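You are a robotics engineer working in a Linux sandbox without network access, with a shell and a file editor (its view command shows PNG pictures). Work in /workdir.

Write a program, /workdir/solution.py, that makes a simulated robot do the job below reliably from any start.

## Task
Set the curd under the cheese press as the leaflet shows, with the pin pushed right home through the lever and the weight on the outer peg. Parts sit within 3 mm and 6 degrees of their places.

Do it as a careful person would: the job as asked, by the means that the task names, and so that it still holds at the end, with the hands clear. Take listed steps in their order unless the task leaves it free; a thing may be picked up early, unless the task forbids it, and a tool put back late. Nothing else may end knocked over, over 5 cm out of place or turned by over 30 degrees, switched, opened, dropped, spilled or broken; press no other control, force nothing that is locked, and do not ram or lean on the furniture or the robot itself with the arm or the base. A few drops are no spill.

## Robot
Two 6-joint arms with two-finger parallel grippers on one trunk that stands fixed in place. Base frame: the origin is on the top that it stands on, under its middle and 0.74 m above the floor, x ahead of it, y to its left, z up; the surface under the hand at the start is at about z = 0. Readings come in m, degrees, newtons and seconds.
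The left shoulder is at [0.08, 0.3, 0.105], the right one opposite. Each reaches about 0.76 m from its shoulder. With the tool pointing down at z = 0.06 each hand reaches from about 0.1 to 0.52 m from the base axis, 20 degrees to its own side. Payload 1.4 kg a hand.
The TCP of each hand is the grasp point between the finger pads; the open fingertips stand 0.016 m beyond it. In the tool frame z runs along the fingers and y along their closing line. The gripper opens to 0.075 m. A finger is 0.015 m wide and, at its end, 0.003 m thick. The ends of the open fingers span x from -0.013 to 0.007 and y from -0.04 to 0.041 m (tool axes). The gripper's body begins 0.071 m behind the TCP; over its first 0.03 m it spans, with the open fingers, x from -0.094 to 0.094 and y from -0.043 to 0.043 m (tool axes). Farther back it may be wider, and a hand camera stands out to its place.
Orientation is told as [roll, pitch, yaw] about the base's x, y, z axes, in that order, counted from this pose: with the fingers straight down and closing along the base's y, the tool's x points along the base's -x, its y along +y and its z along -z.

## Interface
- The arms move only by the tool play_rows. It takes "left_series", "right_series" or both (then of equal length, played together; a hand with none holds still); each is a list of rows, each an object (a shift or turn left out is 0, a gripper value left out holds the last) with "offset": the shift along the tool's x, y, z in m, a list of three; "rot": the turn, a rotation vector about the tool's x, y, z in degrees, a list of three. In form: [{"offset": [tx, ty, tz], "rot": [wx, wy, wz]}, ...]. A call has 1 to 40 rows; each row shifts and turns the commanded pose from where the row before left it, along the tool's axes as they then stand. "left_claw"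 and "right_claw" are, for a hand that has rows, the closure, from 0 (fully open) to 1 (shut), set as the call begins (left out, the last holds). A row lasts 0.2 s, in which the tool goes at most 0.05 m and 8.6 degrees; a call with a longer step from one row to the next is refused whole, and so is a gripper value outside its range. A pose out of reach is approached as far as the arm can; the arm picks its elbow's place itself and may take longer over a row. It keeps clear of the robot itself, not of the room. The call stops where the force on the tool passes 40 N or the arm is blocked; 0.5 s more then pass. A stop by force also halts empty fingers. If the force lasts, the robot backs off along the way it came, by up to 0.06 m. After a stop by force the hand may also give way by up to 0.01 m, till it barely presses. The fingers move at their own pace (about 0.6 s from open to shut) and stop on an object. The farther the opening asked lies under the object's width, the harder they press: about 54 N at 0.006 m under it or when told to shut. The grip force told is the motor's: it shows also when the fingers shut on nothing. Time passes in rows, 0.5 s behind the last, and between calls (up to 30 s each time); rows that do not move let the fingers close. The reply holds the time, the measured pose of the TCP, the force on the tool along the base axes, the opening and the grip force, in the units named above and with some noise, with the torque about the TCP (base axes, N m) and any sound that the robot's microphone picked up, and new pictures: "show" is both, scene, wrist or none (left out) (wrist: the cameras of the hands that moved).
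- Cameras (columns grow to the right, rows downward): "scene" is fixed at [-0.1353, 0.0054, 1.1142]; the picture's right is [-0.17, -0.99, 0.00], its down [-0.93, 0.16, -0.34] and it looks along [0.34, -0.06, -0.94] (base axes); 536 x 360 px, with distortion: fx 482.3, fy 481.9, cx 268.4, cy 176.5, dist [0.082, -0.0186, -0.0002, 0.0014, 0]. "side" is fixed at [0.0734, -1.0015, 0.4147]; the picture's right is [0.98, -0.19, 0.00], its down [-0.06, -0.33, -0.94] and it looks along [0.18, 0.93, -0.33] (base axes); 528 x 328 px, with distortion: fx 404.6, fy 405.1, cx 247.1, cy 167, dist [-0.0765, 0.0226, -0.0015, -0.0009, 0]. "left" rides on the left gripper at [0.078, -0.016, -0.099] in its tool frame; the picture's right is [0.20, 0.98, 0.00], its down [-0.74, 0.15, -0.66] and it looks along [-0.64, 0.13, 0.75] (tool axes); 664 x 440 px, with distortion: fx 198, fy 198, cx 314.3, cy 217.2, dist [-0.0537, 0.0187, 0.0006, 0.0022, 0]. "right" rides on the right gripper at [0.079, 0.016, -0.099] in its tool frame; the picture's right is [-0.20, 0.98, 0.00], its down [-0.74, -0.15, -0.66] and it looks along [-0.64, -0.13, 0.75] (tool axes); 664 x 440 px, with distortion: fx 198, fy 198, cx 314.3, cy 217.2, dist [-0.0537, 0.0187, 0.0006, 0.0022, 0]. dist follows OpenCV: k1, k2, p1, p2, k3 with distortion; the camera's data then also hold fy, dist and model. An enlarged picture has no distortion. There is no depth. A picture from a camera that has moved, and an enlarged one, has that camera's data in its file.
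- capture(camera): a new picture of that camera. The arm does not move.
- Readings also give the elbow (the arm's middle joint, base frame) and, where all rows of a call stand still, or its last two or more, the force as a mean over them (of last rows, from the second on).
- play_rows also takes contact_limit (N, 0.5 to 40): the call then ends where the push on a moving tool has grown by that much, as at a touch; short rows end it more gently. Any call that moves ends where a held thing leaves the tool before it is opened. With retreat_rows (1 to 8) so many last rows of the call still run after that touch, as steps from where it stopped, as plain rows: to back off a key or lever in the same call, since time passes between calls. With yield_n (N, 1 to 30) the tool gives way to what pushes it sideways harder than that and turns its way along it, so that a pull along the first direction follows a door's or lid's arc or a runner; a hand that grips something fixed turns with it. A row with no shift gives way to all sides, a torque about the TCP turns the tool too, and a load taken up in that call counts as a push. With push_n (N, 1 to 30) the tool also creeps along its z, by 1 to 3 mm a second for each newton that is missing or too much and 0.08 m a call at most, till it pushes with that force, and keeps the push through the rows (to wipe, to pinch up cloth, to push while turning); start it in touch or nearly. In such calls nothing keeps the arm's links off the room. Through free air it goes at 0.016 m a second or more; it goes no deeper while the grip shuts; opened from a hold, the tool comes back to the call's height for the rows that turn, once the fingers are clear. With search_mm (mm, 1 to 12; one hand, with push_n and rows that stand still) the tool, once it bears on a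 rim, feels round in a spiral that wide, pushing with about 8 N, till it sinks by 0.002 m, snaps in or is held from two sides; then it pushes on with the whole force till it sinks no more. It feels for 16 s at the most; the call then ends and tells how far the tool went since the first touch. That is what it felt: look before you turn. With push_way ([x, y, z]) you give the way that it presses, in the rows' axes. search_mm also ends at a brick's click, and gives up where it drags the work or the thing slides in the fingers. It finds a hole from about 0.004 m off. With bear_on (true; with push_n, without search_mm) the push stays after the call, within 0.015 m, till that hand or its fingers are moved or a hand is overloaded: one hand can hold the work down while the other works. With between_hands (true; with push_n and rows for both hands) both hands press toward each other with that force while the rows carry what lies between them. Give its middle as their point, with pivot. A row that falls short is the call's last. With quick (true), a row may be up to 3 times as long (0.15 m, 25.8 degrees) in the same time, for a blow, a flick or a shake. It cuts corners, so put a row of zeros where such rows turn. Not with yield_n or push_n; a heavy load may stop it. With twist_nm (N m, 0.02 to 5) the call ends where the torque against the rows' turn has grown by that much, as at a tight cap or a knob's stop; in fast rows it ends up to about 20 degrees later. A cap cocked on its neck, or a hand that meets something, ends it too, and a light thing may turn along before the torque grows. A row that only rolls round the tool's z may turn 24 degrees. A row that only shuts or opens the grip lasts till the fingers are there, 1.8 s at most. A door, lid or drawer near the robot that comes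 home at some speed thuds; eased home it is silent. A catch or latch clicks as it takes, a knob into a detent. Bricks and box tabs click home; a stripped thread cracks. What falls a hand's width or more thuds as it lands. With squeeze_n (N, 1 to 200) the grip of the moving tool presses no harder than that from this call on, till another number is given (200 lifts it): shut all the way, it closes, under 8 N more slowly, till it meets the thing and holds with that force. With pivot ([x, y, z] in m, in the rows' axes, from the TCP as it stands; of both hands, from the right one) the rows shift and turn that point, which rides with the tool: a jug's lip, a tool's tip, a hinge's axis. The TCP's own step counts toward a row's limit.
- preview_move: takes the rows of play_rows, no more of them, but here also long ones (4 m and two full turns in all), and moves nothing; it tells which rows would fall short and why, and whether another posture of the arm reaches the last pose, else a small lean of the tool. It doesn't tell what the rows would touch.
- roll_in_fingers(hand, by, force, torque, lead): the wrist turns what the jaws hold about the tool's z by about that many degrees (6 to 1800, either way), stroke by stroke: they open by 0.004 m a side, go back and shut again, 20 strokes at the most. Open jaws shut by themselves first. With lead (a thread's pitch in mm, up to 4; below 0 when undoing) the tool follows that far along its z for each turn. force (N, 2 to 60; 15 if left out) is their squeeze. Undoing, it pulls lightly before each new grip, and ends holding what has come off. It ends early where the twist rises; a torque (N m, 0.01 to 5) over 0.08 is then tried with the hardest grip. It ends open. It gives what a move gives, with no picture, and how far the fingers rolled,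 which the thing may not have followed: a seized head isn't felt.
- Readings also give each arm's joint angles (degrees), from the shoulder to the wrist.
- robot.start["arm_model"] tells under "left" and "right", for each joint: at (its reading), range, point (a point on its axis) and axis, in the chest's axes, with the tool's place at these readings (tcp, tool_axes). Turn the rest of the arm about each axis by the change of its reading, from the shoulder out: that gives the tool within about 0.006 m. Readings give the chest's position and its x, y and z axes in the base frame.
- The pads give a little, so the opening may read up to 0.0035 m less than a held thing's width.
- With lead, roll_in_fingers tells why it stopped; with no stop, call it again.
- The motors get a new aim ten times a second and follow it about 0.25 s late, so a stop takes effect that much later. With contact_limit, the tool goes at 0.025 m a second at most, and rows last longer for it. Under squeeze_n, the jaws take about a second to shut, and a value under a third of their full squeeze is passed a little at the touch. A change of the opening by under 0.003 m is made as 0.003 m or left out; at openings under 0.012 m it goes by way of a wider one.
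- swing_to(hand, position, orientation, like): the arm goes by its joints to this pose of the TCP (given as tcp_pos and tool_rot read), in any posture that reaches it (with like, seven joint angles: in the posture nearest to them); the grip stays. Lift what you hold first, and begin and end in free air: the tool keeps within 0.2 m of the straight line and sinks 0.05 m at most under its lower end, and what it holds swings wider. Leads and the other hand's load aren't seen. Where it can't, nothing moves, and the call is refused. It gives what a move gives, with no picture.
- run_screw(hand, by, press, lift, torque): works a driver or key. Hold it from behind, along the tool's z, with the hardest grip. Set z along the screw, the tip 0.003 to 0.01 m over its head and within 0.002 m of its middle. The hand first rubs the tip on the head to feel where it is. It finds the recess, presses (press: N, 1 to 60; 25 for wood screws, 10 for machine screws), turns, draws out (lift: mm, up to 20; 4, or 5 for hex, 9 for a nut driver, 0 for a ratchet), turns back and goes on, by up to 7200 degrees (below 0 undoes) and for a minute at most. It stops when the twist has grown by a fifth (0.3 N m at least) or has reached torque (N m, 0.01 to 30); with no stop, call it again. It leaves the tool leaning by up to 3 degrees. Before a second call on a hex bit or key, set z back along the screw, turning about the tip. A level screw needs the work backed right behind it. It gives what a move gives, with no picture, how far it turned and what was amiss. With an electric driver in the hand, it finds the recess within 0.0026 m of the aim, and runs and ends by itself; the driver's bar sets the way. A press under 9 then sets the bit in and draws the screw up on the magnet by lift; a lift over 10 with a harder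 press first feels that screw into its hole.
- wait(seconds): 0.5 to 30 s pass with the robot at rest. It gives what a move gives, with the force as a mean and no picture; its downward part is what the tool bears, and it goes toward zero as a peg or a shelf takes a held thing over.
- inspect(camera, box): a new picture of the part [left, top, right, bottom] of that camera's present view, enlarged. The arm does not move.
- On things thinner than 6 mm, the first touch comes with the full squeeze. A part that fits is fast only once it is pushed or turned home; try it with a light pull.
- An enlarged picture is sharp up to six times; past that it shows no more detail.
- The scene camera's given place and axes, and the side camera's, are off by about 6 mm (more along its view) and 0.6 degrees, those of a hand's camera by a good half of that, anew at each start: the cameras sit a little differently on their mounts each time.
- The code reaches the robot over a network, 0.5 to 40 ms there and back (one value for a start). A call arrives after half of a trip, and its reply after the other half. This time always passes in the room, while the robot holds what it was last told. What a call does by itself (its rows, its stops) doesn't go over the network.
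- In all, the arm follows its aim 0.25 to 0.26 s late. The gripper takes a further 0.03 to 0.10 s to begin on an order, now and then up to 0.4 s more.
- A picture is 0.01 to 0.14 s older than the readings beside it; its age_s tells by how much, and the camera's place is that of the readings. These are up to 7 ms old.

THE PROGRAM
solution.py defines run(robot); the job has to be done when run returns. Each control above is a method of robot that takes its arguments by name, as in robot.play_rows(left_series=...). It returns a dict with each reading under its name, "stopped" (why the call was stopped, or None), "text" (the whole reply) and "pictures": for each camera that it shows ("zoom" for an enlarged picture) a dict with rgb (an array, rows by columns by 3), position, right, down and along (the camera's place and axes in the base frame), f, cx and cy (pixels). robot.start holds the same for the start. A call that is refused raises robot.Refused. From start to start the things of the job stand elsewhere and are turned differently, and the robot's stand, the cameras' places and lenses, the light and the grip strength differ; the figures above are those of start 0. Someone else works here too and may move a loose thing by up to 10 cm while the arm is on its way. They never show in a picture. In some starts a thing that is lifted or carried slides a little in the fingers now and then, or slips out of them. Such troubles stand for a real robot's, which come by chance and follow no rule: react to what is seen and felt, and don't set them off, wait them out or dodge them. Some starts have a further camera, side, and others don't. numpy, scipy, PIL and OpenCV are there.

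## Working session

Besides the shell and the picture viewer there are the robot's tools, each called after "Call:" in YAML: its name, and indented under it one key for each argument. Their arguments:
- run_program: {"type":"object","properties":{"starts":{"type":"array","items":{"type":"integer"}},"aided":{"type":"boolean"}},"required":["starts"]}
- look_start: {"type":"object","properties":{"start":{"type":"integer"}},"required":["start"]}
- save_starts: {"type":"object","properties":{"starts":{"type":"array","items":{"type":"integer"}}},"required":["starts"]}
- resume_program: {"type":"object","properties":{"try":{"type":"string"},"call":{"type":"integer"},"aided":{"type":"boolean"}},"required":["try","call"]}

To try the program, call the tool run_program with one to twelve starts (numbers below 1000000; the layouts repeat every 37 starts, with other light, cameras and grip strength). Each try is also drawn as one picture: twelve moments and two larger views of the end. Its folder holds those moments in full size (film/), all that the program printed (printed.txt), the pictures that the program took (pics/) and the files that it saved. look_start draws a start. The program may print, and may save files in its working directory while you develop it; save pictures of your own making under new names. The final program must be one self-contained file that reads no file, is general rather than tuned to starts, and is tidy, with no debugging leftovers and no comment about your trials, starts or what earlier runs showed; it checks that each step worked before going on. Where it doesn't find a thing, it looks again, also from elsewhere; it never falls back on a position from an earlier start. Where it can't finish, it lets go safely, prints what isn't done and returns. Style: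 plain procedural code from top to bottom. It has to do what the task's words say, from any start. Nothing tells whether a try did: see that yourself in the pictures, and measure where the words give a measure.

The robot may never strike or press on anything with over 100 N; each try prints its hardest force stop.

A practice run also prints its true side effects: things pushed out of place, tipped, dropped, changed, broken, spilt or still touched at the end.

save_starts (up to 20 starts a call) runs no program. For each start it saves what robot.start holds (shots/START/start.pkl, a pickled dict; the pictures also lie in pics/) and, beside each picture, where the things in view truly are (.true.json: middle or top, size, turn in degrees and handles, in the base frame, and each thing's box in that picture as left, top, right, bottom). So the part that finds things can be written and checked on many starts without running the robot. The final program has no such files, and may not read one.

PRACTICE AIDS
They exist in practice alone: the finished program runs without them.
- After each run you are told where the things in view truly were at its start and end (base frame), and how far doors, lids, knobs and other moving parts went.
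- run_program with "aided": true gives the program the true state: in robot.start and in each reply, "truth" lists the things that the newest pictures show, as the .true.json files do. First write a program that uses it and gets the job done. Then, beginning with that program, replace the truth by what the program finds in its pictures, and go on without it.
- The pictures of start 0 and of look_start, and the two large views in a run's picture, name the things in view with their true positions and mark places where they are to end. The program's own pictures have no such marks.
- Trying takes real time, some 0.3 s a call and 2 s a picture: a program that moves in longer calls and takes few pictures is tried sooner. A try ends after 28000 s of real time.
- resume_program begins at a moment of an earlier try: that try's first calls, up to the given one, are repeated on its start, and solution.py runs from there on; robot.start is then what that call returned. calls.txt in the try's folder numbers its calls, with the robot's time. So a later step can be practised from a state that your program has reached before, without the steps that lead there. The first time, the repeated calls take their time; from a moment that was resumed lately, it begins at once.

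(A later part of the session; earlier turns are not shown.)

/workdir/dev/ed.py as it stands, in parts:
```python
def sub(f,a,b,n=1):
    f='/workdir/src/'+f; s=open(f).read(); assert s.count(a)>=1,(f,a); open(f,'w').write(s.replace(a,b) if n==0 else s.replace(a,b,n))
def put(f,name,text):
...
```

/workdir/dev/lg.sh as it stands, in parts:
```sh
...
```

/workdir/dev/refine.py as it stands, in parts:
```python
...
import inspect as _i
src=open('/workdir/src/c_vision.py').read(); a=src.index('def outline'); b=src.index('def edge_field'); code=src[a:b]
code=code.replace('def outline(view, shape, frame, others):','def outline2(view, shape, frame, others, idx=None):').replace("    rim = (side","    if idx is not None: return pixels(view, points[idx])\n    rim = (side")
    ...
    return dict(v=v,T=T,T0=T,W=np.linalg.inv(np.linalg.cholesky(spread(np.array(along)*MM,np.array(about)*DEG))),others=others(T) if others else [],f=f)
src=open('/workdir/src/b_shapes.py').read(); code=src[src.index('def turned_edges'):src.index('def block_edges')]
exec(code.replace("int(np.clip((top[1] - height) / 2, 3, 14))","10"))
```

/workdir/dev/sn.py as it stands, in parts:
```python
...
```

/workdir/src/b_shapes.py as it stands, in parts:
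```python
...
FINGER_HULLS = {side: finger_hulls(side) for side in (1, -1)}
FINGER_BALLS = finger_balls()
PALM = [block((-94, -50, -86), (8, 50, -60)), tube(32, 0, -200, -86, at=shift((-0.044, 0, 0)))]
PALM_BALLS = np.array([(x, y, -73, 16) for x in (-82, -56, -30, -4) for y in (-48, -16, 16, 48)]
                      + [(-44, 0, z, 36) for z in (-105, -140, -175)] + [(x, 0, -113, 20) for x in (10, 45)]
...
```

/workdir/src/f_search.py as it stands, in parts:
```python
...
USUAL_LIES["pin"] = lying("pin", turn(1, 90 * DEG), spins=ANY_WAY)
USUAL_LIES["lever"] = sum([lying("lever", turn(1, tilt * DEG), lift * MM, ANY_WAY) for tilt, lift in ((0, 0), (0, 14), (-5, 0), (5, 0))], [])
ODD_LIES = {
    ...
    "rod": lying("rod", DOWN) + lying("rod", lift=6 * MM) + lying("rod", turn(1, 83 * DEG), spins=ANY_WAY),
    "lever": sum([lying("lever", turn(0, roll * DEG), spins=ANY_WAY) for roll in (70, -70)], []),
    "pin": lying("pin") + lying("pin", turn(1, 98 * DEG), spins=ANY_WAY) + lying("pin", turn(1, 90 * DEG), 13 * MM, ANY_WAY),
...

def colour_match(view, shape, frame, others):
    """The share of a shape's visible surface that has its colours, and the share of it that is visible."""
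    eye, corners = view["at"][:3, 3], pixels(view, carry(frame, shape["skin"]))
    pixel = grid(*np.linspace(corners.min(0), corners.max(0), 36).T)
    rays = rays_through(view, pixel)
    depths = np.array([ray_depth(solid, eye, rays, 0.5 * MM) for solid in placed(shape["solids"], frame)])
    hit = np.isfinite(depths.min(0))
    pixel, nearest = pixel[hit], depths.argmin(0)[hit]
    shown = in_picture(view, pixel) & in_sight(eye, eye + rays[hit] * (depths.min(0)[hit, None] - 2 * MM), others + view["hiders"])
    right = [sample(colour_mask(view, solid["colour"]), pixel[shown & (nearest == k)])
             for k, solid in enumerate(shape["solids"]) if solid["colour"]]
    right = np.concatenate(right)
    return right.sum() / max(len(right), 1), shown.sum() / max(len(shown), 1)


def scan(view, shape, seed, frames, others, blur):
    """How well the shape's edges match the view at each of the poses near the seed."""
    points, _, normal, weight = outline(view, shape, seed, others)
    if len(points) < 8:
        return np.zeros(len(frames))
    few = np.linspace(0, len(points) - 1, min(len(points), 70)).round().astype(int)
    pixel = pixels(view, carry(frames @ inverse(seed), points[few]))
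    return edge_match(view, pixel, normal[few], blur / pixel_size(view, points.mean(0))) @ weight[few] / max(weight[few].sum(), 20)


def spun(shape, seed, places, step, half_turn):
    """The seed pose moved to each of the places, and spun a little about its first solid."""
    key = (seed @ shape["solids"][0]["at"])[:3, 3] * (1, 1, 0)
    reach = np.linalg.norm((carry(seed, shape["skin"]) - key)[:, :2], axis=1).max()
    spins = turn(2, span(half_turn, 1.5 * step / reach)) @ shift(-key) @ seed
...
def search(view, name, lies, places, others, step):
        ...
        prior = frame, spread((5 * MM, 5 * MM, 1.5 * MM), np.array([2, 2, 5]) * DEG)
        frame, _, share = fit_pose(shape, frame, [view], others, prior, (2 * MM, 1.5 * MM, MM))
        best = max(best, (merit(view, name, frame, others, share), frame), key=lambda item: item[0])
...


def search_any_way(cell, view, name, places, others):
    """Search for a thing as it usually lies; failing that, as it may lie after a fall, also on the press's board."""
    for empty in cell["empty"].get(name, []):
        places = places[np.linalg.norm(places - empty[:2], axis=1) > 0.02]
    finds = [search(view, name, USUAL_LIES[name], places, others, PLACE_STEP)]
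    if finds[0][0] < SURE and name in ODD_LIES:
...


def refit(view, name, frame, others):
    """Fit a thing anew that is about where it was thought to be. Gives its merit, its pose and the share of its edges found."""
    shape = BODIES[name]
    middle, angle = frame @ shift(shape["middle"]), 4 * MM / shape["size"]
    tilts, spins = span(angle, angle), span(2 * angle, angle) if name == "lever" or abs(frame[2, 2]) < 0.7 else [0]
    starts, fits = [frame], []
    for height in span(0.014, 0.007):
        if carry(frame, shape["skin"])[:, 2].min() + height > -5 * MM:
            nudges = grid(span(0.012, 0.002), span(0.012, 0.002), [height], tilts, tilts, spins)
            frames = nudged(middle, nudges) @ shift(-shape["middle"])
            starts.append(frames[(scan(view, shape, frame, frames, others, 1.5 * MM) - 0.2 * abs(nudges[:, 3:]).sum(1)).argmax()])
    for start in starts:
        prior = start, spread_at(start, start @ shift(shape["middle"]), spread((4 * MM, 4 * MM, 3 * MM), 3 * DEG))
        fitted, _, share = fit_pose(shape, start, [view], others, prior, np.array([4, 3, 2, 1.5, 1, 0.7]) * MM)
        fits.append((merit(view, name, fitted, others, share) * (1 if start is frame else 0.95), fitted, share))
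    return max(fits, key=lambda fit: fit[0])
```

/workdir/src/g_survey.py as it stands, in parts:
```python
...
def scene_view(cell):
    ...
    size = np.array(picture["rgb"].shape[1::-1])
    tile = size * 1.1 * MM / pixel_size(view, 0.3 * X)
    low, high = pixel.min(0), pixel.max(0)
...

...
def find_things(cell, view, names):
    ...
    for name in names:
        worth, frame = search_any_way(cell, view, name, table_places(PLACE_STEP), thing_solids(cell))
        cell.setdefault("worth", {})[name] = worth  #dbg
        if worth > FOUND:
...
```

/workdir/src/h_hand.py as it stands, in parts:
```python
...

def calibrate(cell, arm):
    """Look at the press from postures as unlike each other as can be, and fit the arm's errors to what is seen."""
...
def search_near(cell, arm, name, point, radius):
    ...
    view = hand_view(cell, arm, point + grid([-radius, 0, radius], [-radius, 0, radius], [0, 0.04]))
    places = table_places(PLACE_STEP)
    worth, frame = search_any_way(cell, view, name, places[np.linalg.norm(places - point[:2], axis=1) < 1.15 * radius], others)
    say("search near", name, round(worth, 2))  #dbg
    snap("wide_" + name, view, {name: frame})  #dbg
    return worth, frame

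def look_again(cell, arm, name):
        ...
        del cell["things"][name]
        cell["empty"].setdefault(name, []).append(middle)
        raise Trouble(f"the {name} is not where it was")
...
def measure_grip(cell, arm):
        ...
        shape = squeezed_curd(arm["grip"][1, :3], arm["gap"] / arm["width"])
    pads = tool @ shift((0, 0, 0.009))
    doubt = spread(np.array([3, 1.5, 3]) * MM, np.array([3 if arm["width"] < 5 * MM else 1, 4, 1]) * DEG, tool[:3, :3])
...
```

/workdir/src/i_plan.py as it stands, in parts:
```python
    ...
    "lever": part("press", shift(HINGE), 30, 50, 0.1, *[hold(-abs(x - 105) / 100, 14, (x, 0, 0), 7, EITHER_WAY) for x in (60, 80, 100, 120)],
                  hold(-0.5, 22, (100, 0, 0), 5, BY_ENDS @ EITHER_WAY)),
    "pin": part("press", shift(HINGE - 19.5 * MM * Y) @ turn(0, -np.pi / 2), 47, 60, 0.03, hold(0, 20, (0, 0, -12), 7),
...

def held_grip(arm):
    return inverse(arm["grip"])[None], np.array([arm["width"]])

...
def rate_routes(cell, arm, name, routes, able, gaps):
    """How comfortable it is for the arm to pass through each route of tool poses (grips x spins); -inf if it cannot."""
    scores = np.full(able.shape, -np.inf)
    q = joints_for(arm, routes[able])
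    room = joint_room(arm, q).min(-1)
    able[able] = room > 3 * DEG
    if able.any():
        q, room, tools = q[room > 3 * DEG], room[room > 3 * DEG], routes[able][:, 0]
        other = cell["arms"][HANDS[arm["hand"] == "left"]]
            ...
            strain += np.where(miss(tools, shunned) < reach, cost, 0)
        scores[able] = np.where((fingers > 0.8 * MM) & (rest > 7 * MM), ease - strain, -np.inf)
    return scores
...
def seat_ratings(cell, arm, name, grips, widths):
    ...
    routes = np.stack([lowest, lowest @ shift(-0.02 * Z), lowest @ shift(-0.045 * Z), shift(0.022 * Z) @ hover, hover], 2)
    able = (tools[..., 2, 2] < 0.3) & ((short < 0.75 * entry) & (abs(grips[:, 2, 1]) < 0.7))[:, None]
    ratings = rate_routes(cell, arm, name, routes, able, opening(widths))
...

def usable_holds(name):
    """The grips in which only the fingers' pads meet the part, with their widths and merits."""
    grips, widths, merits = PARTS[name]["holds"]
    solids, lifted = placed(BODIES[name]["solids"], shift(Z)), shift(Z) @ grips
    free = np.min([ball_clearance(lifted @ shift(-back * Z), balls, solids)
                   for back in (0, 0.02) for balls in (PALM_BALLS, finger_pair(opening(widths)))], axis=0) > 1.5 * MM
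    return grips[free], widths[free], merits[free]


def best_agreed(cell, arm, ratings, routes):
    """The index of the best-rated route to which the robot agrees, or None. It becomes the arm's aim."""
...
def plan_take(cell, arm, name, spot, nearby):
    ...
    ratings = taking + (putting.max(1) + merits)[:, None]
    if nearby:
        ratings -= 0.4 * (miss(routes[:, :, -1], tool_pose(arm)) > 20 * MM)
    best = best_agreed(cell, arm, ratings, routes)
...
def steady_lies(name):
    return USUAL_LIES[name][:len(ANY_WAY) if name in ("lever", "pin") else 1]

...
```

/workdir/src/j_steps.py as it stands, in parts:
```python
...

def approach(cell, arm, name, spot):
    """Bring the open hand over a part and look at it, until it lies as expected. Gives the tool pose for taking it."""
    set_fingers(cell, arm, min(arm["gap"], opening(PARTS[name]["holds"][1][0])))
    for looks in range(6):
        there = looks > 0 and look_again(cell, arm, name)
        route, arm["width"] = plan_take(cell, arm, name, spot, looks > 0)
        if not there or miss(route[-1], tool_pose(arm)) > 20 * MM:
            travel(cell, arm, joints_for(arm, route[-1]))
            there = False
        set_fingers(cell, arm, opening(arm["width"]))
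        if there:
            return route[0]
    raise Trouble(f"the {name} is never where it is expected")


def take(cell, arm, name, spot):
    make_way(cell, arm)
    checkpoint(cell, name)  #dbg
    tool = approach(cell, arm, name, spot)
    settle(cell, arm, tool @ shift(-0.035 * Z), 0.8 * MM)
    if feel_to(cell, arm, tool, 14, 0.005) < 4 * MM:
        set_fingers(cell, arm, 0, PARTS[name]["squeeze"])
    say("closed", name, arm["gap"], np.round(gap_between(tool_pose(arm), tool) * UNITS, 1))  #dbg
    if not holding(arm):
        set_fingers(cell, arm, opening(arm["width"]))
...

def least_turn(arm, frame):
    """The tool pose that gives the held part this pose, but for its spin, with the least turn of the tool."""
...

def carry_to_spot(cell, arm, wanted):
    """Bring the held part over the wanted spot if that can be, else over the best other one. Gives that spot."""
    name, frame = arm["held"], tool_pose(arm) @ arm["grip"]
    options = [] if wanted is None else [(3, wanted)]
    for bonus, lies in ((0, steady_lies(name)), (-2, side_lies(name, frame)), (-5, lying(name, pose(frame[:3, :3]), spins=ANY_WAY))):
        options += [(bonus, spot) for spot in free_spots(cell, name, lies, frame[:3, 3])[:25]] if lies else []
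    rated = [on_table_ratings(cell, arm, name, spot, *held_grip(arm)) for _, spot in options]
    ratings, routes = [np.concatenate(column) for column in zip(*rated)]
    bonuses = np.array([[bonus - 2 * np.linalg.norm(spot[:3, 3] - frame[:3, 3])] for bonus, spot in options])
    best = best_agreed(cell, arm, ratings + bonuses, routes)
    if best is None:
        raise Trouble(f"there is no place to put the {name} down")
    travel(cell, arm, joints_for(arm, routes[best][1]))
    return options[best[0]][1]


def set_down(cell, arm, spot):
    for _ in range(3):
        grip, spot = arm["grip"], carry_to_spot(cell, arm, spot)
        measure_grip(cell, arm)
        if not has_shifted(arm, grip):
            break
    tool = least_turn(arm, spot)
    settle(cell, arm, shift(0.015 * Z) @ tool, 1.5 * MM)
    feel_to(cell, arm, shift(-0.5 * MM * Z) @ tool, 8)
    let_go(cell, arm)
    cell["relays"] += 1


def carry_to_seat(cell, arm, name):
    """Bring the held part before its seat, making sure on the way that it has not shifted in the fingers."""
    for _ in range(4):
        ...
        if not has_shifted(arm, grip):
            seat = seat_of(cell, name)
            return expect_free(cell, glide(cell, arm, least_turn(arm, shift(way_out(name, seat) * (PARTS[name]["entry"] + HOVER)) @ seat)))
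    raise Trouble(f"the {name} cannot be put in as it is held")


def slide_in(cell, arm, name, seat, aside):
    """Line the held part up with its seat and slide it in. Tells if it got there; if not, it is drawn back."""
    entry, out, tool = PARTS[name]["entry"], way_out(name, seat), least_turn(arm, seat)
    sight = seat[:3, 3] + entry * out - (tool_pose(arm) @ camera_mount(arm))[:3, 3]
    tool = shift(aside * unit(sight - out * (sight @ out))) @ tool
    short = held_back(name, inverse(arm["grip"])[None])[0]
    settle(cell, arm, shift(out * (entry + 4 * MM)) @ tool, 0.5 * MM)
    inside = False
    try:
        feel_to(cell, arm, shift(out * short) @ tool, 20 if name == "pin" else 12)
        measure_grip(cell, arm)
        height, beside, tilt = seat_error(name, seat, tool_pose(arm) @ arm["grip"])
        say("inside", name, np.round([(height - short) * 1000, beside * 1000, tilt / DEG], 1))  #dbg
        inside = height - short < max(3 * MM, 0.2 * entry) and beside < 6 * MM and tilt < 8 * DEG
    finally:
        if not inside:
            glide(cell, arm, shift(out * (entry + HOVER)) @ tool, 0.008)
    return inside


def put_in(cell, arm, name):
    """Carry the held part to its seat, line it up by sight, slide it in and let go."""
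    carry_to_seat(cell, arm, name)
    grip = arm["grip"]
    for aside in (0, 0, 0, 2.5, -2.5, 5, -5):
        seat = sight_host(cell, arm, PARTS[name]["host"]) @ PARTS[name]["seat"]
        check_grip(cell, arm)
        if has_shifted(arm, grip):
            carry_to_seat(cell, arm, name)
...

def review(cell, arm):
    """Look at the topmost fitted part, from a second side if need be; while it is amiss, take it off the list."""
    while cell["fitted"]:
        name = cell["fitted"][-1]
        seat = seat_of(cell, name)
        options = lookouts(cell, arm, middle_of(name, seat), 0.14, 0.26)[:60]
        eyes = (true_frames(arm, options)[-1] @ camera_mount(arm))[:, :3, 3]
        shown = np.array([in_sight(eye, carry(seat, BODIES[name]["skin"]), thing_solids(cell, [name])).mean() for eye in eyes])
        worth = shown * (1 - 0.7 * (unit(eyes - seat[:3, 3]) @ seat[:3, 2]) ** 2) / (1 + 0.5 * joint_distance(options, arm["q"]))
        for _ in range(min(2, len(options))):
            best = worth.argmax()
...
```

View /workdir/pics/a.png

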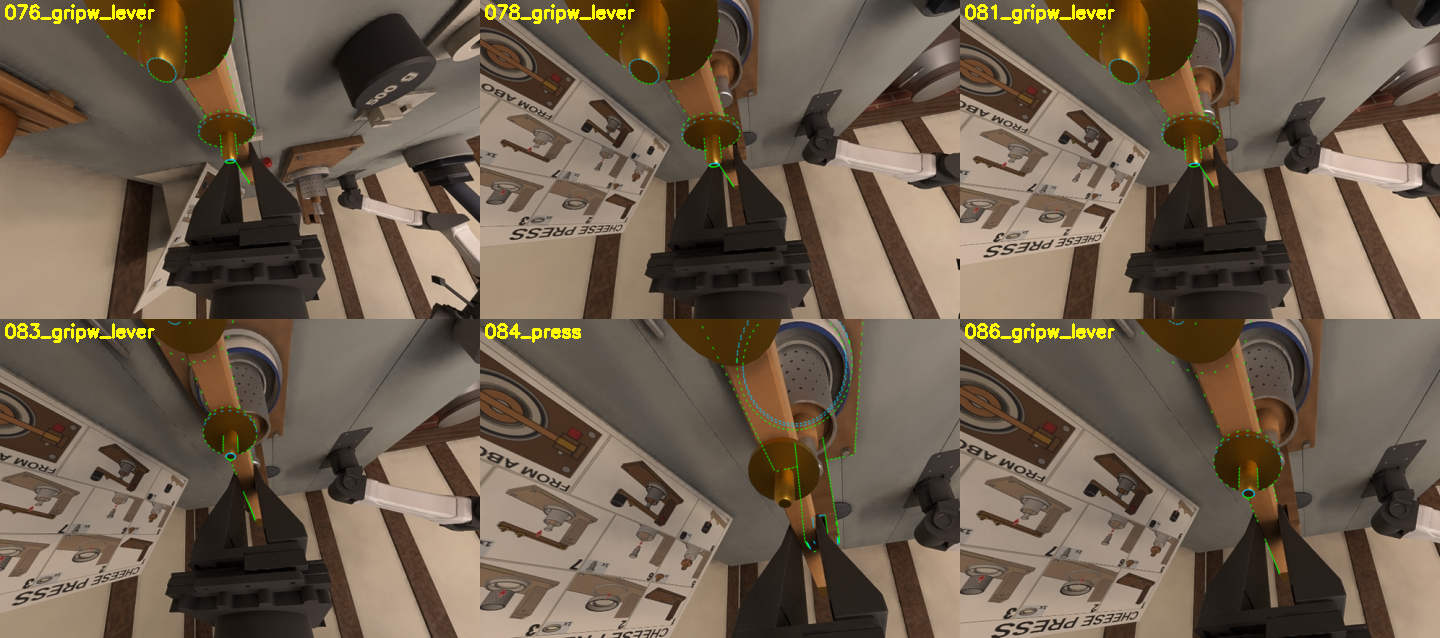

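```bash
cd /workdir/dev; python - <<'E'
from ed import *
import re
put('c_vision.py','pixel_size','''
def pixel_sizes(view, points):
    """The size of a pixel at each point, in a few steps."""
    depths = np.log2(np.maximum((points - view["at"][:3, 3]) @ view["at"][:3, 2], 0.02))
    return 2 ** (depths.mean() + np.round(depths - depths.mean())) / view["f"]
''')
sub('g_survey.py','pixel_size(view, 0.3 * X)','pixel_sizes(view, 0.3 * X)')
put('c_vision.py','fit_pose','''
def fit_pose(shape, frame, view, others, prior, reaches):
    """Pull a shape onto the edges in a view, seeking them within ever shorter reaches (mm). The prior is a pose and its covariance.

    Gives the pose, what the edges alone tell of it (an information matrix), and the share of edges found.
    """
    stiff = np.linalg.inv(prior[1])
    for reach in np.array(reaches) * MM:
        points, pixel, normal, weight = outline(view, shape, frame, others)
        if len(points) < 8:
            return frame, np.zeros((6, 6)), 0
        sizes, (offset, clear) = pixel_sizes(view, points), np.zeros((2, len(points)))
        for size in np.unique(sizes):
            band = sizes == size
            offset[band], clear[band] = nearest_edges(view, pixel[band], normal[band], max(reach / size, 2))
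        local, aim, noise = carry(inverse(frame), points), (pixel * normal).sum(1) + offset, np.maximum(0.6, reach / sizes / 2.5)
        for _ in range(3):
            points = carry(frame, local)
            error = (pixels(view, points) * normal).sum(1) - aim
            eye = (points - view["at"][:3, 3]) @ view["at"][:3, :3]
            slope = view["f"] / eye[:, 2:] * np.c_[normal, -(normal * eye[:, :2]).sum(1) / eye[:, 2]] @ view["at"][:3, :3].T
            rows = np.c_[slope, np.cross(points - frame[:3, 3], slope)]
            trust = weight * clear / (1 + (error / noise) ** 2) ** 2 / noise ** 2 / 5
            told = rows.T @ (trust[:, None] * rows)
            frame = nudged(frame, -np.linalg.solve(told + stiff, rows.T @ (trust * error) + stiff @ gap_between(prior[0], frame)))
    found = (clear > 0.1) & (abs(error) < np.maximum(1, 0.35 * MM / sizes))
    return frame, told, weight @ found / max(weight.sum(), 20)
''')
for f in ('f_search.py','g_survey.py','h_hand.py'):
    p='/workdir/src/'+f; s=open(p).read()
    s=re.sub(r'(fit_pose\([^\n]*?), \[(view|level)\],',r'\1, \2,',s)
    s=re.sub(r'(fit_pose\([^\n]*)np\.array\(\[([^\]]*)\]\) \* MM\)',r'\1(\2))',s)
    s=s.replace('(2 * MM, 1.5 * MM, MM))','(2, 1.5, 1))')
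    open(p,'w').write(s)
put('f_search.py','colour_match','''
def colour_match(view, shape, frame, others):
    """The share of a shape's visible surface that has its colours, and the share of the shape that is in view."""
    eye, skin, others = view["at"][:3, 3], carry(frame, shape["skin"]), others + view["hiders"]
    corners = pixels(view, skin)
    shown = in_picture(view, corners) & in_sight(eye, skin + 2 * MM * unit(eye - skin), others)
    pixel = grid(*np.linspace(corners.min(0).clip(0), np.minimum(corners.max(0), view["rgb"].shape[1::-1]), 36).T)
    rays = rays_through(view, pixel)
    depths = np.array([ray_depth(solid, eye, rays, 0.5 * MM) for solid in placed(shape["solids"], frame)])
    hit = np.isfinite(depths.min(0)) & in_picture(view, pixel)
    hit[hit] = in_sight(eye, eye + rays[hit] * (depths.min(0)[hit, None] - 2 * MM), others)
    right = np.concatenate([sample(colour_mask(view, solid["colour"]), pixel[hit & (depths.argmin(0) == k)])
                            for k, solid in enumerate(shape["solids"]) if solid["colour"]])
    return right.sum() / max(len(right), 1), shown.mean()
''')
put('f_search.py','scan','''
def scan(view, shape, seed, frames, others, blur):
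    """How well the shape's edges match the view at each of the poses near the seed."""
    points, _, normal, weight = outline(view, shape, seed, others)
    if len(points) < 8:
        return np.zeros(len(frames))
    few = np.linspace(0, len(points) - 1, min(len(points), 70)).round().astype(int)
    sizes, moves = pixel_sizes(view, points[few]), frames @ inverse(seed)
    total = 0
    for size in np.unique(sizes):
        band = few[sizes == size]
        total += edge_match(view, pixels(view, carry(moves, points[band])), normal[band], blur / size) @ weight[band]
    return total / max(weight[few].sum(), 20)
''')
put('f_search.py','refit','''
def refit(view, name, frame, others):
    """Fit a thing anew that is about where it was thought to be. Gives its merit, its pose and the share of its edges found."""
    shape, tilts = BODIES[name], span(1, 1) * 4 * MM / BODIES[name]["size"]
    turns = grid([0], span(6, 2) * DEG, span(4, 2) * DEG) if name == "lever" else grid(tilts, tilts, [0])
    turned = frame @ shift(shape["middle"]) @ twist(np.pad(turns, ((0, 0), (3, 0)))) @ shift(-shape["middle"])
    starts, fits = [frame], []
    for height in span(0.014, 0.007):
        frames = shift(grid(span(0.012, 0.002), span(0.012, 0.002), [height]))[:, None] @ turned
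        above = carry(turned, shape["skin"])[..., 2].min(1) + height > -5 * MM
        if above.any():
            scores = scan(view, shape, frame, frames[:, above].reshape(-1, 4, 4), others, 1.5 * MM).reshape(len(frames), -1)
            starts.append(frames[:, above].reshape(-1, 4, 4)[(scores - 0.2 * abs(turns[above]).sum(1)).argmax()])
    for start in starts:
        prior = start, spread_at(start, start @ shift(shape["middle"]), spread((4 * MM, 4 * MM, 3 * MM), 3 * DEG))
        fitted, _, share = fit_pose(shape, start, view, others, prior, (4, 3, 2, 1.5, 1, 0.7))
        fits.append((merit(view, name, fitted, others, share) * (1 if start is frame else 0.95), fitted, share))
    return max(fits, key=lambda fit: fit[0])
''')
sub('f_search.py','''USUAL_LIES["lever"] = sum([lying("lever", turn(1, tilt * DEG), lift * MM, ANY_WAY) for tilt, lift in ((0, 0), (0, 14), (-5, 0), (5, 0))], [])''',
'''USUAL_LIES["lever"] = lying("lever", lift=14 * MM, spins=ANY_WAY)''')
sub('f_search.py','''sum([lying("lever", turn(0, roll * DEG), spins=ANY_WAY) for roll in (70, -70)], [])''',
'''sum([lying("lever", turn(*how), spins=ANY_WAY) for how in ((0, 0), (0, 70 * DEG), (0, -70 * DEG), (1, 5 * DEG), (1, -5 * DEG))], [])''')
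sub('f_search.py','''    for empty in cell["empty"].get(name, []):
        places = places[np.linalg.norm(places - empty[:2], axis=1) > 0.02]
''','')
sub('g_survey.py','''        worth, frame = search_any_way(cell, view, name, table_places(PLACE_STEP), thing_solids(cell))
''','''        places = table_places(PLACE_STEP)
        for empty in cell["empty"].get(name, []):
            places = places[np.linalg.norm(places - empty[:2], axis=1) > 0.02]
        worth, frame = search_any_way(cell, view, name, places, thing_solids(cell))
''')
sub('h_hand.py','''cell["empty"].setdefault(name, []).append(middle)''','''cell["empty"].setdefault(name, []).append((frame @ BODIES[name]["solids"][0]["at"])[:3, 3])
        cell["lost at"] = middle * (1, 1, 0)''')
sub('i_plan.py','''    return USUAL_LIES[name][:len(ANY_WAY) if name in ("lever", "pin") else 1]''',
'''    return USUAL_LIES[name] if name == "pin" else lying(name, spins=ANY_WAY if name == "lever" else [0])''')
E
grep -n "fit_pose(" ../src/[fgh]*.py | cut -c1-220
cat > t_lev.py <<'E'
from t_why import *
for s in (1,6,8,10):
    cells=[(int(f.split('/cp')[1][:3]),f) for f in glob.glob(rundir(s)+'/cp*lever*')]; cell=pickle.load(open(min(cells)[1],'rb'))
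    for f in sorted(glob.glob(rundir(s)+'/v*look_lever*')):
        d,v=snapv(f); T=d['things']['lever']; t0=time.time()
        w,F,sh=refit(v,'lever',T,thing_solids(cell,['lever','lever rest']))
        print(s,f[-19:-15],'%.2f %.2f'%(w,sh),(middle_of('lever',F)*1000).round(1),(gap_between(T,F)*UNITS).round(1),'%.1fs'%(time.time()-t0))
E
python t_lev.py
```

```text
../src/f_search.py:154:        frame, _, share = fit_pose(shape, frame, view, others, prior, (2, 1.5, 1))
../src/f_search.py:186:        fitted, _, share = fit_pose(shape, start, view, others, prior, (4, 3, 2, 1.5, 1, 0.7))
../src/g_survey.py:58:    press = fit_pose(BODIES["press"], press, view, [], prior, (4, 3, 2, 2, 1, 1))[0]
../src/g_survey.py:63:    feet, _, share = fit_pose(FEET, feet, level, [], (feet, spread((0.01, 0.01, 1e-5), (1e-5, 1e-5, 0.3 * DEG))), (3, 2, 1))
../src/h_hand.py:50:        return fit_pose(shape, press, view, others, prior, (4, 2.5, 1.5, 1, 1))
../src/h_hand.py:55:    return fit_pose(shape, frame, view, [], prior, (10, 7, 5, 3, 2, 1.5, 1, 1))
../src/h_hand.py:172:    frame, _, share = fit_pose(shape, start, view, others, (start, spread_at(start, pads, doubt)), (3, 2, 1.5, 1, 0.7, 0.5))
../src/h_hand.py:240:    found, _, share = fit_pose(BODIES[name], frame, view, others, prior, (3, 2, 1.5, 1, 0.7))
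1 v069 0.74 0.69 [ 458.5 -302.3   35.9] [-0.   0.  -0.   0.1 -0.5  0.1] 0.7s
1 v070 0.83 0.95 [ 458.9 -298.4   33.1] [ 0.2 -3.7  1.5 -0.7 -0.7 -0.1] 0.4s
1 v073 0.76 0.75 [ 458.4 -302.7   35.2] [ 0.   0.   0.1  0.1 -0.4  0. ] 0.5s
1 v074 0.83 0.95 [ 458.8 -298.7   33.6] [ 0.  -0.5  0.2 -0.1  0.  -0. ] 0.4s
1 v077 0.77 0.73 [ 459.2 -303.1   35. ] [ 0.1 -0.  -0.3 -0.1 -0.2 -0. ] 0.5s
6 v067 0.77 0.73 [ 422.2 -387.2   34.7] [ 0.1 -0.1 -0.  -0.1  0.1 -0.1] 0.5s
6 v072 0.73 0.77 [ 433.7 -331.1   37. ] [ -3.1 -13.4  -1.1  -4.3  -0.8  -0.1] 0.5s
6 v078 0.80 0.81 [ 401.8 -377.4   26.9] [-2.  -2.4  1.1  0.8  2.5 -0.2] 0.3s
6 v086 0.78 0.87 [188.2 112.8  19.5] [-0. -0. -0.  0.  0.  0.] 0.4s
6 v089 0.68 0.81 [186.  111.   18.5] [ 0.  -0.4 -0.6 -0.2 -0.1 -0.1] 0.3s
6 v090 0.85 0.81 [186.2 109.6  22.8] [-0.7 -1.2  0.6 -0.6  0.1  0. ] 0.4s
6 v107 0.20 0.38 [117.3 -35.9  84.1] [-9.9  7.6  7.5 -0.7 -0.1  0.6] 0.5s
8 v074 0.76 0.71 [ 441.4 -298.5   36.3] [ 0.   0.1  0.   0.  -0.1  0. ] 0.5s
8 v089 0.83 0.84 [116.3  53.6  18.2] [ 0.  0. -0.  0.  0. -0.] 0.3s
8 v092 0.82 0.94 [173.   10.4  19.3] [ 0.  0. -0. -0. -0. -0.] 0.3s
8 v095 0.66 0.79 [173.6   7.6  16. ] [ 0.1 -0.1 -0.8 -0.3 -0.  -0. ] 0.3s
8 v099 0.73 0.81 [172.9  14.2  19.2] [ 0. -0. -0.  0. -0.  0.] 0.3s
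10 v064 0.82 0.77 [ 389.1 -272.4   34.4] [ 0.4 -2.2 -1.5 -1.  -0.3 -0.3] 0.5s
10 v080 0.65 0.76 [250.6  47.  157. ] [-0.  -0.4 -0.1 -0.1  0.1 -0. ] 0.5s
```

```bash
cd /workdir; dev/lg.sh 6 "choose lever .-inf 3.63" 34 "^TEXT\|^choose [pw]" | cut -c1-120; cd dev; python sn.py 6 3 480 10[4-9]
```

```text
choose lever [-inf 3.63] 9.13 right None
plan right 3.63 98 [75. 29. 91. 36. 2. 6.] vetoes 0
look lever 0.7 [ 0.7 -0.6 1.5 -0.4 0.2 0. ] [186.9 110.7 21.1] v090
plan right 4.48 97 [ 75. 21. 105. 20. 3. 6.] vetoes 0
settle [ 0.25 0.36 0.02 -0.06 0.19 -0.06] 2
feel [ 0.4 0. -1.9 0. 0.1 0.1] [-1.9 -4.6 -0.9] None
closed lever 0.0133 [-0. -2. -2.5 -0. 0.2 0.1] v091 v092
grip lever 0.42 0.38 [-0.2 1. 0.1 0.2 -0.5 -0.3] 0.0133
plan right 2.07 0 [ 42. 2. 94. 59. -21. -42.] vetoes 0 v093 v094
grip lever 0.4 0.38 [-0.4 0.4 -0.3 -0.1 -0.3 -0.1] 0.0133 v095 v096 v097
grip lever 0.39 0.38 [ 0.1 -0. 0.1 0. 0. -0. ] 0.0133
settle [-0.07 0.14 0.11 -0.01 0.37 -0.06] 3
feel [-0.4 -1.9 -3.7 -0.6 0.8 -0.3] [ 3.7 -1.2 5.3] None
feel [-0.6 -1.7 -0.7 -0.5 0.1 0. ] [-0.4 -0.4 4.5] None v098 v099
grip lever 0.12 0.52 [ -7.1 0.3 -5.9 0. -29.5 -0.7] 0.0133
inside lever [59.7 8. 30. ] v100 v101 v102
grip lever 0.49 0.52 [ 0.1 -0.1 1.1 -0.2 0.4 0. ] 0.0133
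TROUBLE the lever cannot be put in as it is held
plan right -2.52 27 [ 86. -14. 128. 45. 24. 55.] vetoes 0 v103 v104
grip lever 0.49 0.56 [ 4.5 -0.4 5.2 0. 10.7 0.8] 0.0133
plan right 5.7 0 [ 93. -18. 132. 42. 35. 58.] vetoes 0 v105 v106
grip lever 0.55 0.59 [ 0.2 -0.3 0.5 -0.1 0.4 0.3] 0.0133
settle [ 0.07 0.02 0.01 -0.03 0.32 0.14] 4
feel [-0.4 1.1 -0.9 0.2 -0.1 0. ] [-0.8 -0.3 1.5] None
===== lever
choose lever [4.38 4.79] 11.29 right None
plan right 4.79 23 [ 96. -22. 140. 24. 51. 51.] vetoes 0
look lever 0.06 [ 6.8 7.6 -3.3 -0.8 2.1 -3.5] [126.6 -42.2 76.3] v107
search near lever 0.24 v108
TROUBLE the lever is not where it was
===== lever
survey {'leaflet': 1.0, 'cheeses': 0.78, 'dish': 0.75, 'curd': 0.94, 'lever': 0.71, 'follower': 0.85, 'pin': 0.78, 'slat
choose lever [-inf -inf] -inf left None
search near lever 0.69 v110
```

View /workdir/pics/a.png

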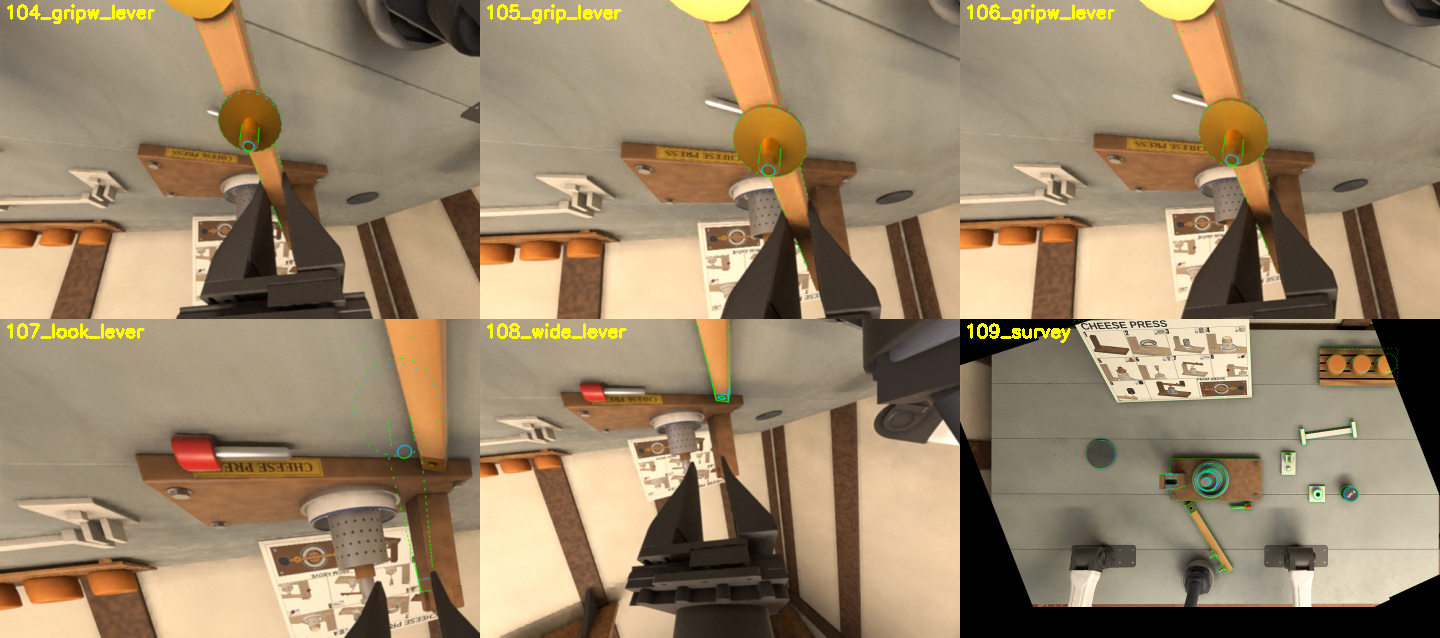

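```bash
cd /workdir/dev; python - <<'E'
from ed import *
sub('i_plan.py','''    able[able] = room > 3 * DEG
    if able.any():
        q, room, tools = q[room > 3 * DEG], room[room > 3 * DEG], routes[able][:, 0]''','''    reached = room > least_room
    able[able] = reached
    if able.any():
        q, room, tools = q[reached], room[reached], routes[able][:, 0]''')
sub('i_plan.py','''    scores = np.full(able.shape, -np.inf)
''','''    scores = np.full(able.shape, -np.inf)
    # A plan leaves some slack, which a part that sits otherwise in the fingers may use up.
    least_room, least_fingers, least_rest = (0, -1.5 * MM, 2 * MM) if arm["held"] else (4 * DEG, 0.8 * MM, 7 * MM)
''')
sub('i_plan.py','(fingers > 0.8 * MM) & (rest > 7 * MM)','(fingers > least_fingers) & (rest > least_rest)')
sub('i_plan.py','''((short < 0.75 * entry) & (abs(grips[:, 2, 1]) < 0.7))[:, None]''','''(short < 0.75 * entry)[:, None]''')
sub('i_plan.py','''                  hold(-0.5, 22, (100, 0, 0), 5, BY_ENDS @ EITHER_WAY)),''','''                  *[hold(-0.5, 22, (x, 0, 0), 5, BY_ENDS @ EITHER_WAY) for x in (45, 65, 120, 132)]),''')
put('i_plan.py','usable_holds','''
def usable_holds(name):
    """The grips in which only the fingers' pads meet the part, with their widths and merits."""
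    grips, widths, merits = PARTS[name]["holds"]
    solids, lifted = placed(BODIES[name]["solids"], shift(Z)), shift(Z) @ grips
    free = np.min([ball_clearance(lifted @ shift(-back * Z), balls, solids)
                   for back in (0, 0.02) for balls in (PALM_BALLS, finger_pair(opening(widths)))], axis=0) > 1.5 * MM
    crowded = 0.06 - ball_clearance(lifted, PALM_BALLS[-2:] * (1, 1, 1, 0), solids)
    return grips[free], widths[free], (merits - 25 * crowded)[free]
''')
sub('i_plan.py','''    crowded = 0.06''','''    near_lens = 0.06''')
sub('i_plan.py','25 * crowded','25 * near_lens')
sub('i_plan.py','''def held_grip(arm):
    return inverse(arm["grip"])[None], np.array([arm["width"]])''','''def swung(angle):
    """The tool turned about its closing line through the pads."""
    return PADS @ turn(1, angle) @ inverse(PADS)


def held_grips(arm, swings=(0,)):
    return inverse(arm["grip"]) @ swung(swings), np.full(len(swings), arm["width"])''')
sub('b_shapes.py','FINGER_BALLS = finger_balls()\n','FINGER_BALLS = finger_balls()\nPADS = shift(9 * MM * Z)\n')
sub('h_hand.py','pads = tool @ shift((0, 0, 0.009))','pads = tool @ PADS')
sub('j_steps.py','held_grip(arm)','held_grips(arm)',0)
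sub('h_hand.py','def calibrate(','''def viewpoints(cell, arm, name, frame):
    """Two postures, unlike each other, from which the hand's camera sees a part well."""
    middle, near = middle_of(name, frame), 0.12 + 0.6 * BODIES[name]["size"]
    options = lookouts(cell, arm, middle, near, near + 0.12)[:60]
    eyes = (true_frames(arm, options)[-1] @ camera_mount(arm))[:, :3, 3]
    shown = np.array([in_sight(eye, carry(frame, BODIES[name]["skin"]), thing_solids(cell, [name])).mean() for eye in eyes])
    end_on = (unit(eyes - middle) @ frame[:3, :3]) ** 2 @ ((0.9, 0, 0.4) if name == "lever" else (0, 0, 0.7))
    worth = shown * (1 - end_on) / (1 + 0.5 * joint_distance(options, arm["q"]))
    for _ in range(min(2, len(options))):
        best = worth.argmax()
        yield options[best]
        worth *= np.where(np.linalg.norm(eyes - eyes[best], axis=1) < 0.08, 0.3, 1)


def calibrate(''')
put('j_steps.py','approach','''
def approach(cell, arm, name, spot):
    """Bring the open hand close over a part, looking at it on the way. Gives the tool pose for taking it."""
    set_fingers(cell, arm, min(arm["gap"], opening(PARTS[name]["holds"][1][0])))
    if name == "lever":
        for posture in viewpoints(cell, arm, name, cell["things"][name]):
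            travel(cell, arm, posture)
            if look_again(cell, arm, name):
                break
    for looks in range(8):
        there = looks > 0 and look_again(cell, arm, name)
        route, arm["width"] = plan_take(cell, arm, name, spot, looks > 0)
        close = route[0] @ shift(-0.035 * Z)
        if there and miss(tool_pose(arm), close) < 8 * MM:
            settle(cell, arm, close, 0.8 * MM)
            return route[0]
        if there and miss(tool_pose(arm), route[-1]) < 20 * MM:
            set_fingers(cell, arm, opening(arm["width"]))
            settle(cell, arm, close, 2 * MM)
        else:
            travel(cell, arm, joints_for(arm, route[-1]))
            set_fingers(cell, arm, opening(arm["width"]))
    raise Trouble(f"the {name} is never where it is expected")
''')
sub('j_steps.py','''    settle(cell, arm, tool @ shift(-0.035 * Z), 0.8 * MM)
    if feel''','''    if feel''')
sub('i_plan.py','''    if nearby:
        ratings -= 0.4 * (miss(routes[:, :, -1], tool_pose(arm)) > 20 * MM)''','''    if nearby:
        ratings -= np.minimum(30 * miss(routes[:, :, 0], arm["aim"]), 0.7) + 0.3 * (widths != arm["width"])[:, None]''')
sub('j_steps.py','''        if there and miss(tool_pose(arm), close) < 8 * MM:
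''','''        if there and miss(tool_pose(arm), close) < 10 * MM:
            set_fingers(cell, arm, opening(arm["width"]))
''')
put('j_steps.py','carry_to_spot','''
def carry_to_spot(cell, arm, wanted):
    """Bring the held part over the wanted spot if that can be, else over the best other one.

    Gives that spot, and the angle by which the table will have to swing the part in the fingers.
    """
    name, frame = arm["held"], tool_pose(arm) @ arm["grip"]
    options = [] if wanted is None else [(3, wanted)]
    for bonus, lies in ((0, steady_lies(name)), (-2, side_lies(name, frame))):
        options += [(bonus, spot) for spot in free_spots(cell, name, lies, frame[:3, 3])[:40]] if lies else []
    swings = span(30, 15) * DEG
    rated = [on_table_ratings(cell, arm, name, spot, *held_grips(arm, swings)) for _, spot in options]
    ratings, routes = [np.concatenate(column) for column in zip(*rated)]
    bonuses = np.concatenate([bonus - 2 * np.linalg.norm(spot[:3, 3] - frame[:3, 3]) - 12 * abs(swings) for bonus, spot in options])
    best = best_agreed(cell, arm, ratings + bonuses[:, None], routes)
    if best is None:
        raise Trouble(f"there is no place to put the {name} down")
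    travel(cell, arm, joints_for(arm, above_table(arm, arm["aim"], 0.035)))
    return options[best[0] // len(swings)][1], swings[best[0] % len(swings)]


def above_table(arm, tool, height):
    return shift((height - carry(tool @ arm["grip"], BODIES[arm["held"]]["skin"])[:, 2].min()) * Z) @ tool
''')
put('j_steps.py','set_down','''
def set_down(cell, arm, spot):
    for _ in range(3):
        grip = arm["grip"]
        spot, swing = carry_to_spot(cell, arm, spot)
        measure_grip(cell, arm)
        if not has_shifted(arm, grip):
            break
    tool = least_turn(arm["held"], spot, inverse(arm["grip"]) @ swung(swing), arm["aim"])
    settle(cell, arm, above_table(arm, tool, 0.012), 1.5 * MM)
    feel_to(cell, arm, shift(-0.5 * MM * Z) @ tool, 8)
    arm["grip"] = swung(-swing) @ arm["grip"]
    let_go(cell, arm)
    cell["relays"] += 1
''')
put('j_steps.py','least_turn','''
def least_turn(name, frame, grip, tool):
    """The tool pose that gives a part this pose, but for its spin, with the least turn from the given one."""
    tools = frame @ turn(2, np.arange(0, 0.1 if name == "lever" else 360, 0.25) * DEG) @ grip
    return tools[(tools[:, :3, :3] * tool[:3, :3]).sum((1, 2)).argmax()]
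''')
sub('j_steps.py','''            seat = seat_of(cell, name)
            return expect_free(cell, glide(cell, arm, least_turn(arm, shift(way_out(name, seat) * (PARTS[name]["entry"] + HOVER)) @ seat)))
''','''            seat = seat_of(cell, name)
            hover = shift(way_out(name, seat) * (PARTS[name]["entry"] + HOVER)) @ seat
            return expect_free(cell, glide(cell, arm, least_turn(name, hover, inverse(arm["grip"]), arm["aim"])))
''')
put('j_steps.py','slide_in','''
def slide_in(cell, arm, name, seat, aside):
    """Line the held part up with its seat and slide it in, watching it in the fingers. Tells if it got there; if not, it is drawn back."""
    entry, out = PARTS[name]["entry"], way_out(name, seat)
    tool, short = least_turn(name, seat, inverse(arm["grip"]), arm["aim"]), held_back(name, inverse(arm["grip"])[None])[0]
    sight = seat[:3, 3] + entry * out - (tool_pose(arm) @ camera_mount(arm))[:3, 3]
    tool = shift(aside * (seat[:3, 1] if name == "lever" else unit(sight - out * (sight @ out)))) @ tool
    # The lever comes down clear of the fork's back wall, and goes up to that wall at the bottom.
    clear = 4 * MM * seat[:3, 0] * (name == "lever")
    settle(cell, arm, shift(out * (entry + 4 * MM) + clear) @ tool, 0.5 * MM)
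    inside = False
    try:
        for stop in [entry - 11 * MM, short] if name in ("lever", "pin") else [short]:
            if name == "lever" and stop == short:
                feel_to(cell, arm, shift(3 * MM * out + clear) @ tool, 12)
                glide(cell, arm, shift(3 * MM * out) @ tool, 0.002, contact_limit=12)
            feel_to(cell, arm, shift(out * stop + clear * (stop != short)) @ tool, 20 if name == "pin" else 12)
            measure_grip(cell, arm)
            height, beside, tilt = seat_error(name, seat, tool_pose(arm) @ arm["grip"])
            say("inside", name, np.round([(height - stop) * 1000, beside * 1000, tilt / DEG], 1))  #dbg
            inside = height - stop < (9 * MM if name in ("curd", "pin") and stop == short else 4.5 * MM) and beside < 8 * MM and tilt < 8 * DEG
            if not inside:
                break
    finally:
        if not inside:
            glide(cell, arm, shift(out * (entry + HOVER) + clear) @ tool, 0.008)
    return inside
''')
put('j_steps.py','review','''
def review(cell, arm):
    """Look at the topmost fitted part, from a second side if need be; while it is amiss, take it off the list."""
    while cell["fitted"]:
        name = cell["fitted"][-1]
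        seat = seat_of(cell, name)
        for posture in viewpoints(cell, arm, name, seat):
            travel(cell, arm, posture)
            if is_seated(cell, arm, name):
                return
        cell["fitted"].pop()
        cell["lost at"] = seat[:3, 3] * (1, 1, 0)
''')
E
cd ..; dev/go.sh; dev/lg.sh 10 "===== lever" 50 "^TEXT\|^choose\|^settle" | cut -c1-100 | grep -v "^grip.*\[ *-\?0\.[0-9]* -\?0\.[0-9]* -\?0\.[0-9]* -\?0\.[0-9]* -\?0\.[0-9]* -\?0\.[0-9]* *\]" | head -24; dev/lg.sh 8 "inside pin" 30 "^TEXT\|^choose\|^settle\|^plan" | grep "push\|seated pin"; grep "^push\|^seated pin" runs/019_start10/log.txt; grep -h "^seated" runs/019*/log.txt | grep -v "pin" | sort | tr -s ' ' | cut -c8- | tr '\n' ' '
```

```text
===== lever
plan right 5.41 97 [ -2. 18. 107. 58. -32. -91.] vetoes 0
look lever 0.64 [-1. -1.7 1. -0.2 0.3 0.1] [ 389.3 -270.4 34. ] v064
plan right 5.41 97 [ -2. 18. 106. 58. -32. -92.] vetoes 0
feel [-0.5 0.4 -0.1 -0.1 0.3 0.2] [-0.5 -0.2 2.5] None
closed lever 0.0135 [-0.3 0.8 0.2 -0.2 0.2 0.4] v065 v066
grip lever 0.24 0.35 [-0.3 1.6 1.1 0. -0.3 -0.1] 0.0135
plan right 2.74 0 [ 56. 13. 84. 59. -17. -30.] vetoes 0 v067 v068
feel [ 1.3 0.3 1.3 0.3 -0.4 -0.2] [-0.6 0.2 -0.6] None v072 v073
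grip lever 0.2 0.35 [-0.2 0. -0.7 0.3 -2.9 0.3] 0.0135
inside lever [4. 1.3 2.6] v074
placed lever [0.59 0.67 0.95] [ 0.8 -1.2 2.7 -0.2 1.5 0. ] v075
seated lever [2.7 1.4 1.5] v076
placed lever [0.58 0.66 0.95] [ 0.4 1.7 4.2 -0.2 1.6 -0.7] v077
seated lever [4.2 1.8 1.8] v078
placed rod [0.39 0.76 0.73] [ 1.8 0.1 -0.8 0.6 0. 0. ] v079
seated rod [-0.8 1.8 0.6]
TROUBLE the lever does not sit right
===== lever
plan right 5.27 128 [ 48. -5. 114. 29. -33. -29.] vetoes 0
look lever 0.61 [-1.2 0.4 -4.9 -1.1 0.4 0.2] [250.6 47.4 157. ] v080
plan right 5.27 128 [ 48. -4. 113. 30. -32. -29.] vetoes 0
feel [ 1.2 2.4 1.1 0.2 -0.5 0.2] [1.2 0.1 1.3] None
feel [ 0.1 0.6 1.1 0.3 -0.4 0.2] [-2.9 -3.6 -2.1] None
push [ 0.2 -2.7 11. 0.2 -5.4 -2.5] [-10.3 -5.2 -1.6] None v115
seated pin [1.8 2. 0.4] v117
seated pin [1.6 2. 1.4] v119
push [-1.3 -7.4 8.4 0. -3.6 -4.5] [-11.7 -5.3 -1.4] None v122
seated pin [1.6 1.2 1.1] v124
seated pin [1.7 1.8 1.5] v126
push [ 3.1 1.9 2.4 0.4 -5. -2.4] [-12.3 -6.2 2.4] None v129
seated pin [1.7 1.2 1.3] v131
seated pin [1.7 1.2 1.4] v133
push [ 3.7 -3.2 0.8 -0.5 -4. -4.9] [-12.5 -8.7 3.8] None v136
push [ 3.9  1.   1.1  0.  -4.8 -2.2] [-11.4  -5.4   0.8] None
seated pin [0.9 1.6 1.4]
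curd [0.2 1.3 0.6] curd [0.5 0.8 1.3] curd [0.5 1.3 0.3] curd [1.1 0.8 0.1] dish [-0. 1.3 0.4] dish [-0.2 0.5 0.3] dish [-0.2 0.5 0.3] dish [-0.3 0.2 0.1] follower [0.4 0.8 0.3] follower [0.7 1.1 0.4] follower [0.8 0.8 0.5] follower [0.8 1.3 0.2] lever [-0.1 1.7 0.7] lever [-0.4 0.9 0.5] lever [-0.8 1.1 0.6] lever [-1.4 1.6 0.6] lever [-1.5 1.5 0.6] lever [-1.6 0.8 0.4] lever [-2.3 1.5 0.8] lever [-3. 9.3 1.8] lever [0.7 2. 0.6] lever [2.7 1.4 1.5] lever [4.2 1.8 1.8] mould [0.4 0.8 0.4] mould [0.6 0.9 0.5] mould [0.6 1. 0.4] mould [0.7 0.3 0.2] rod [-0.5 0.9 0.2] rod [-0.8 1.8 0.6] rod [-0.9 0.5 0.4] rod [-1. 0.7 0.1] rod [-1.3 1.5 0.2] weight [-2.1 1.3 1.2] weight [-2.5 1.2 1. ] weight [-2.6 1. 0.8] 
```

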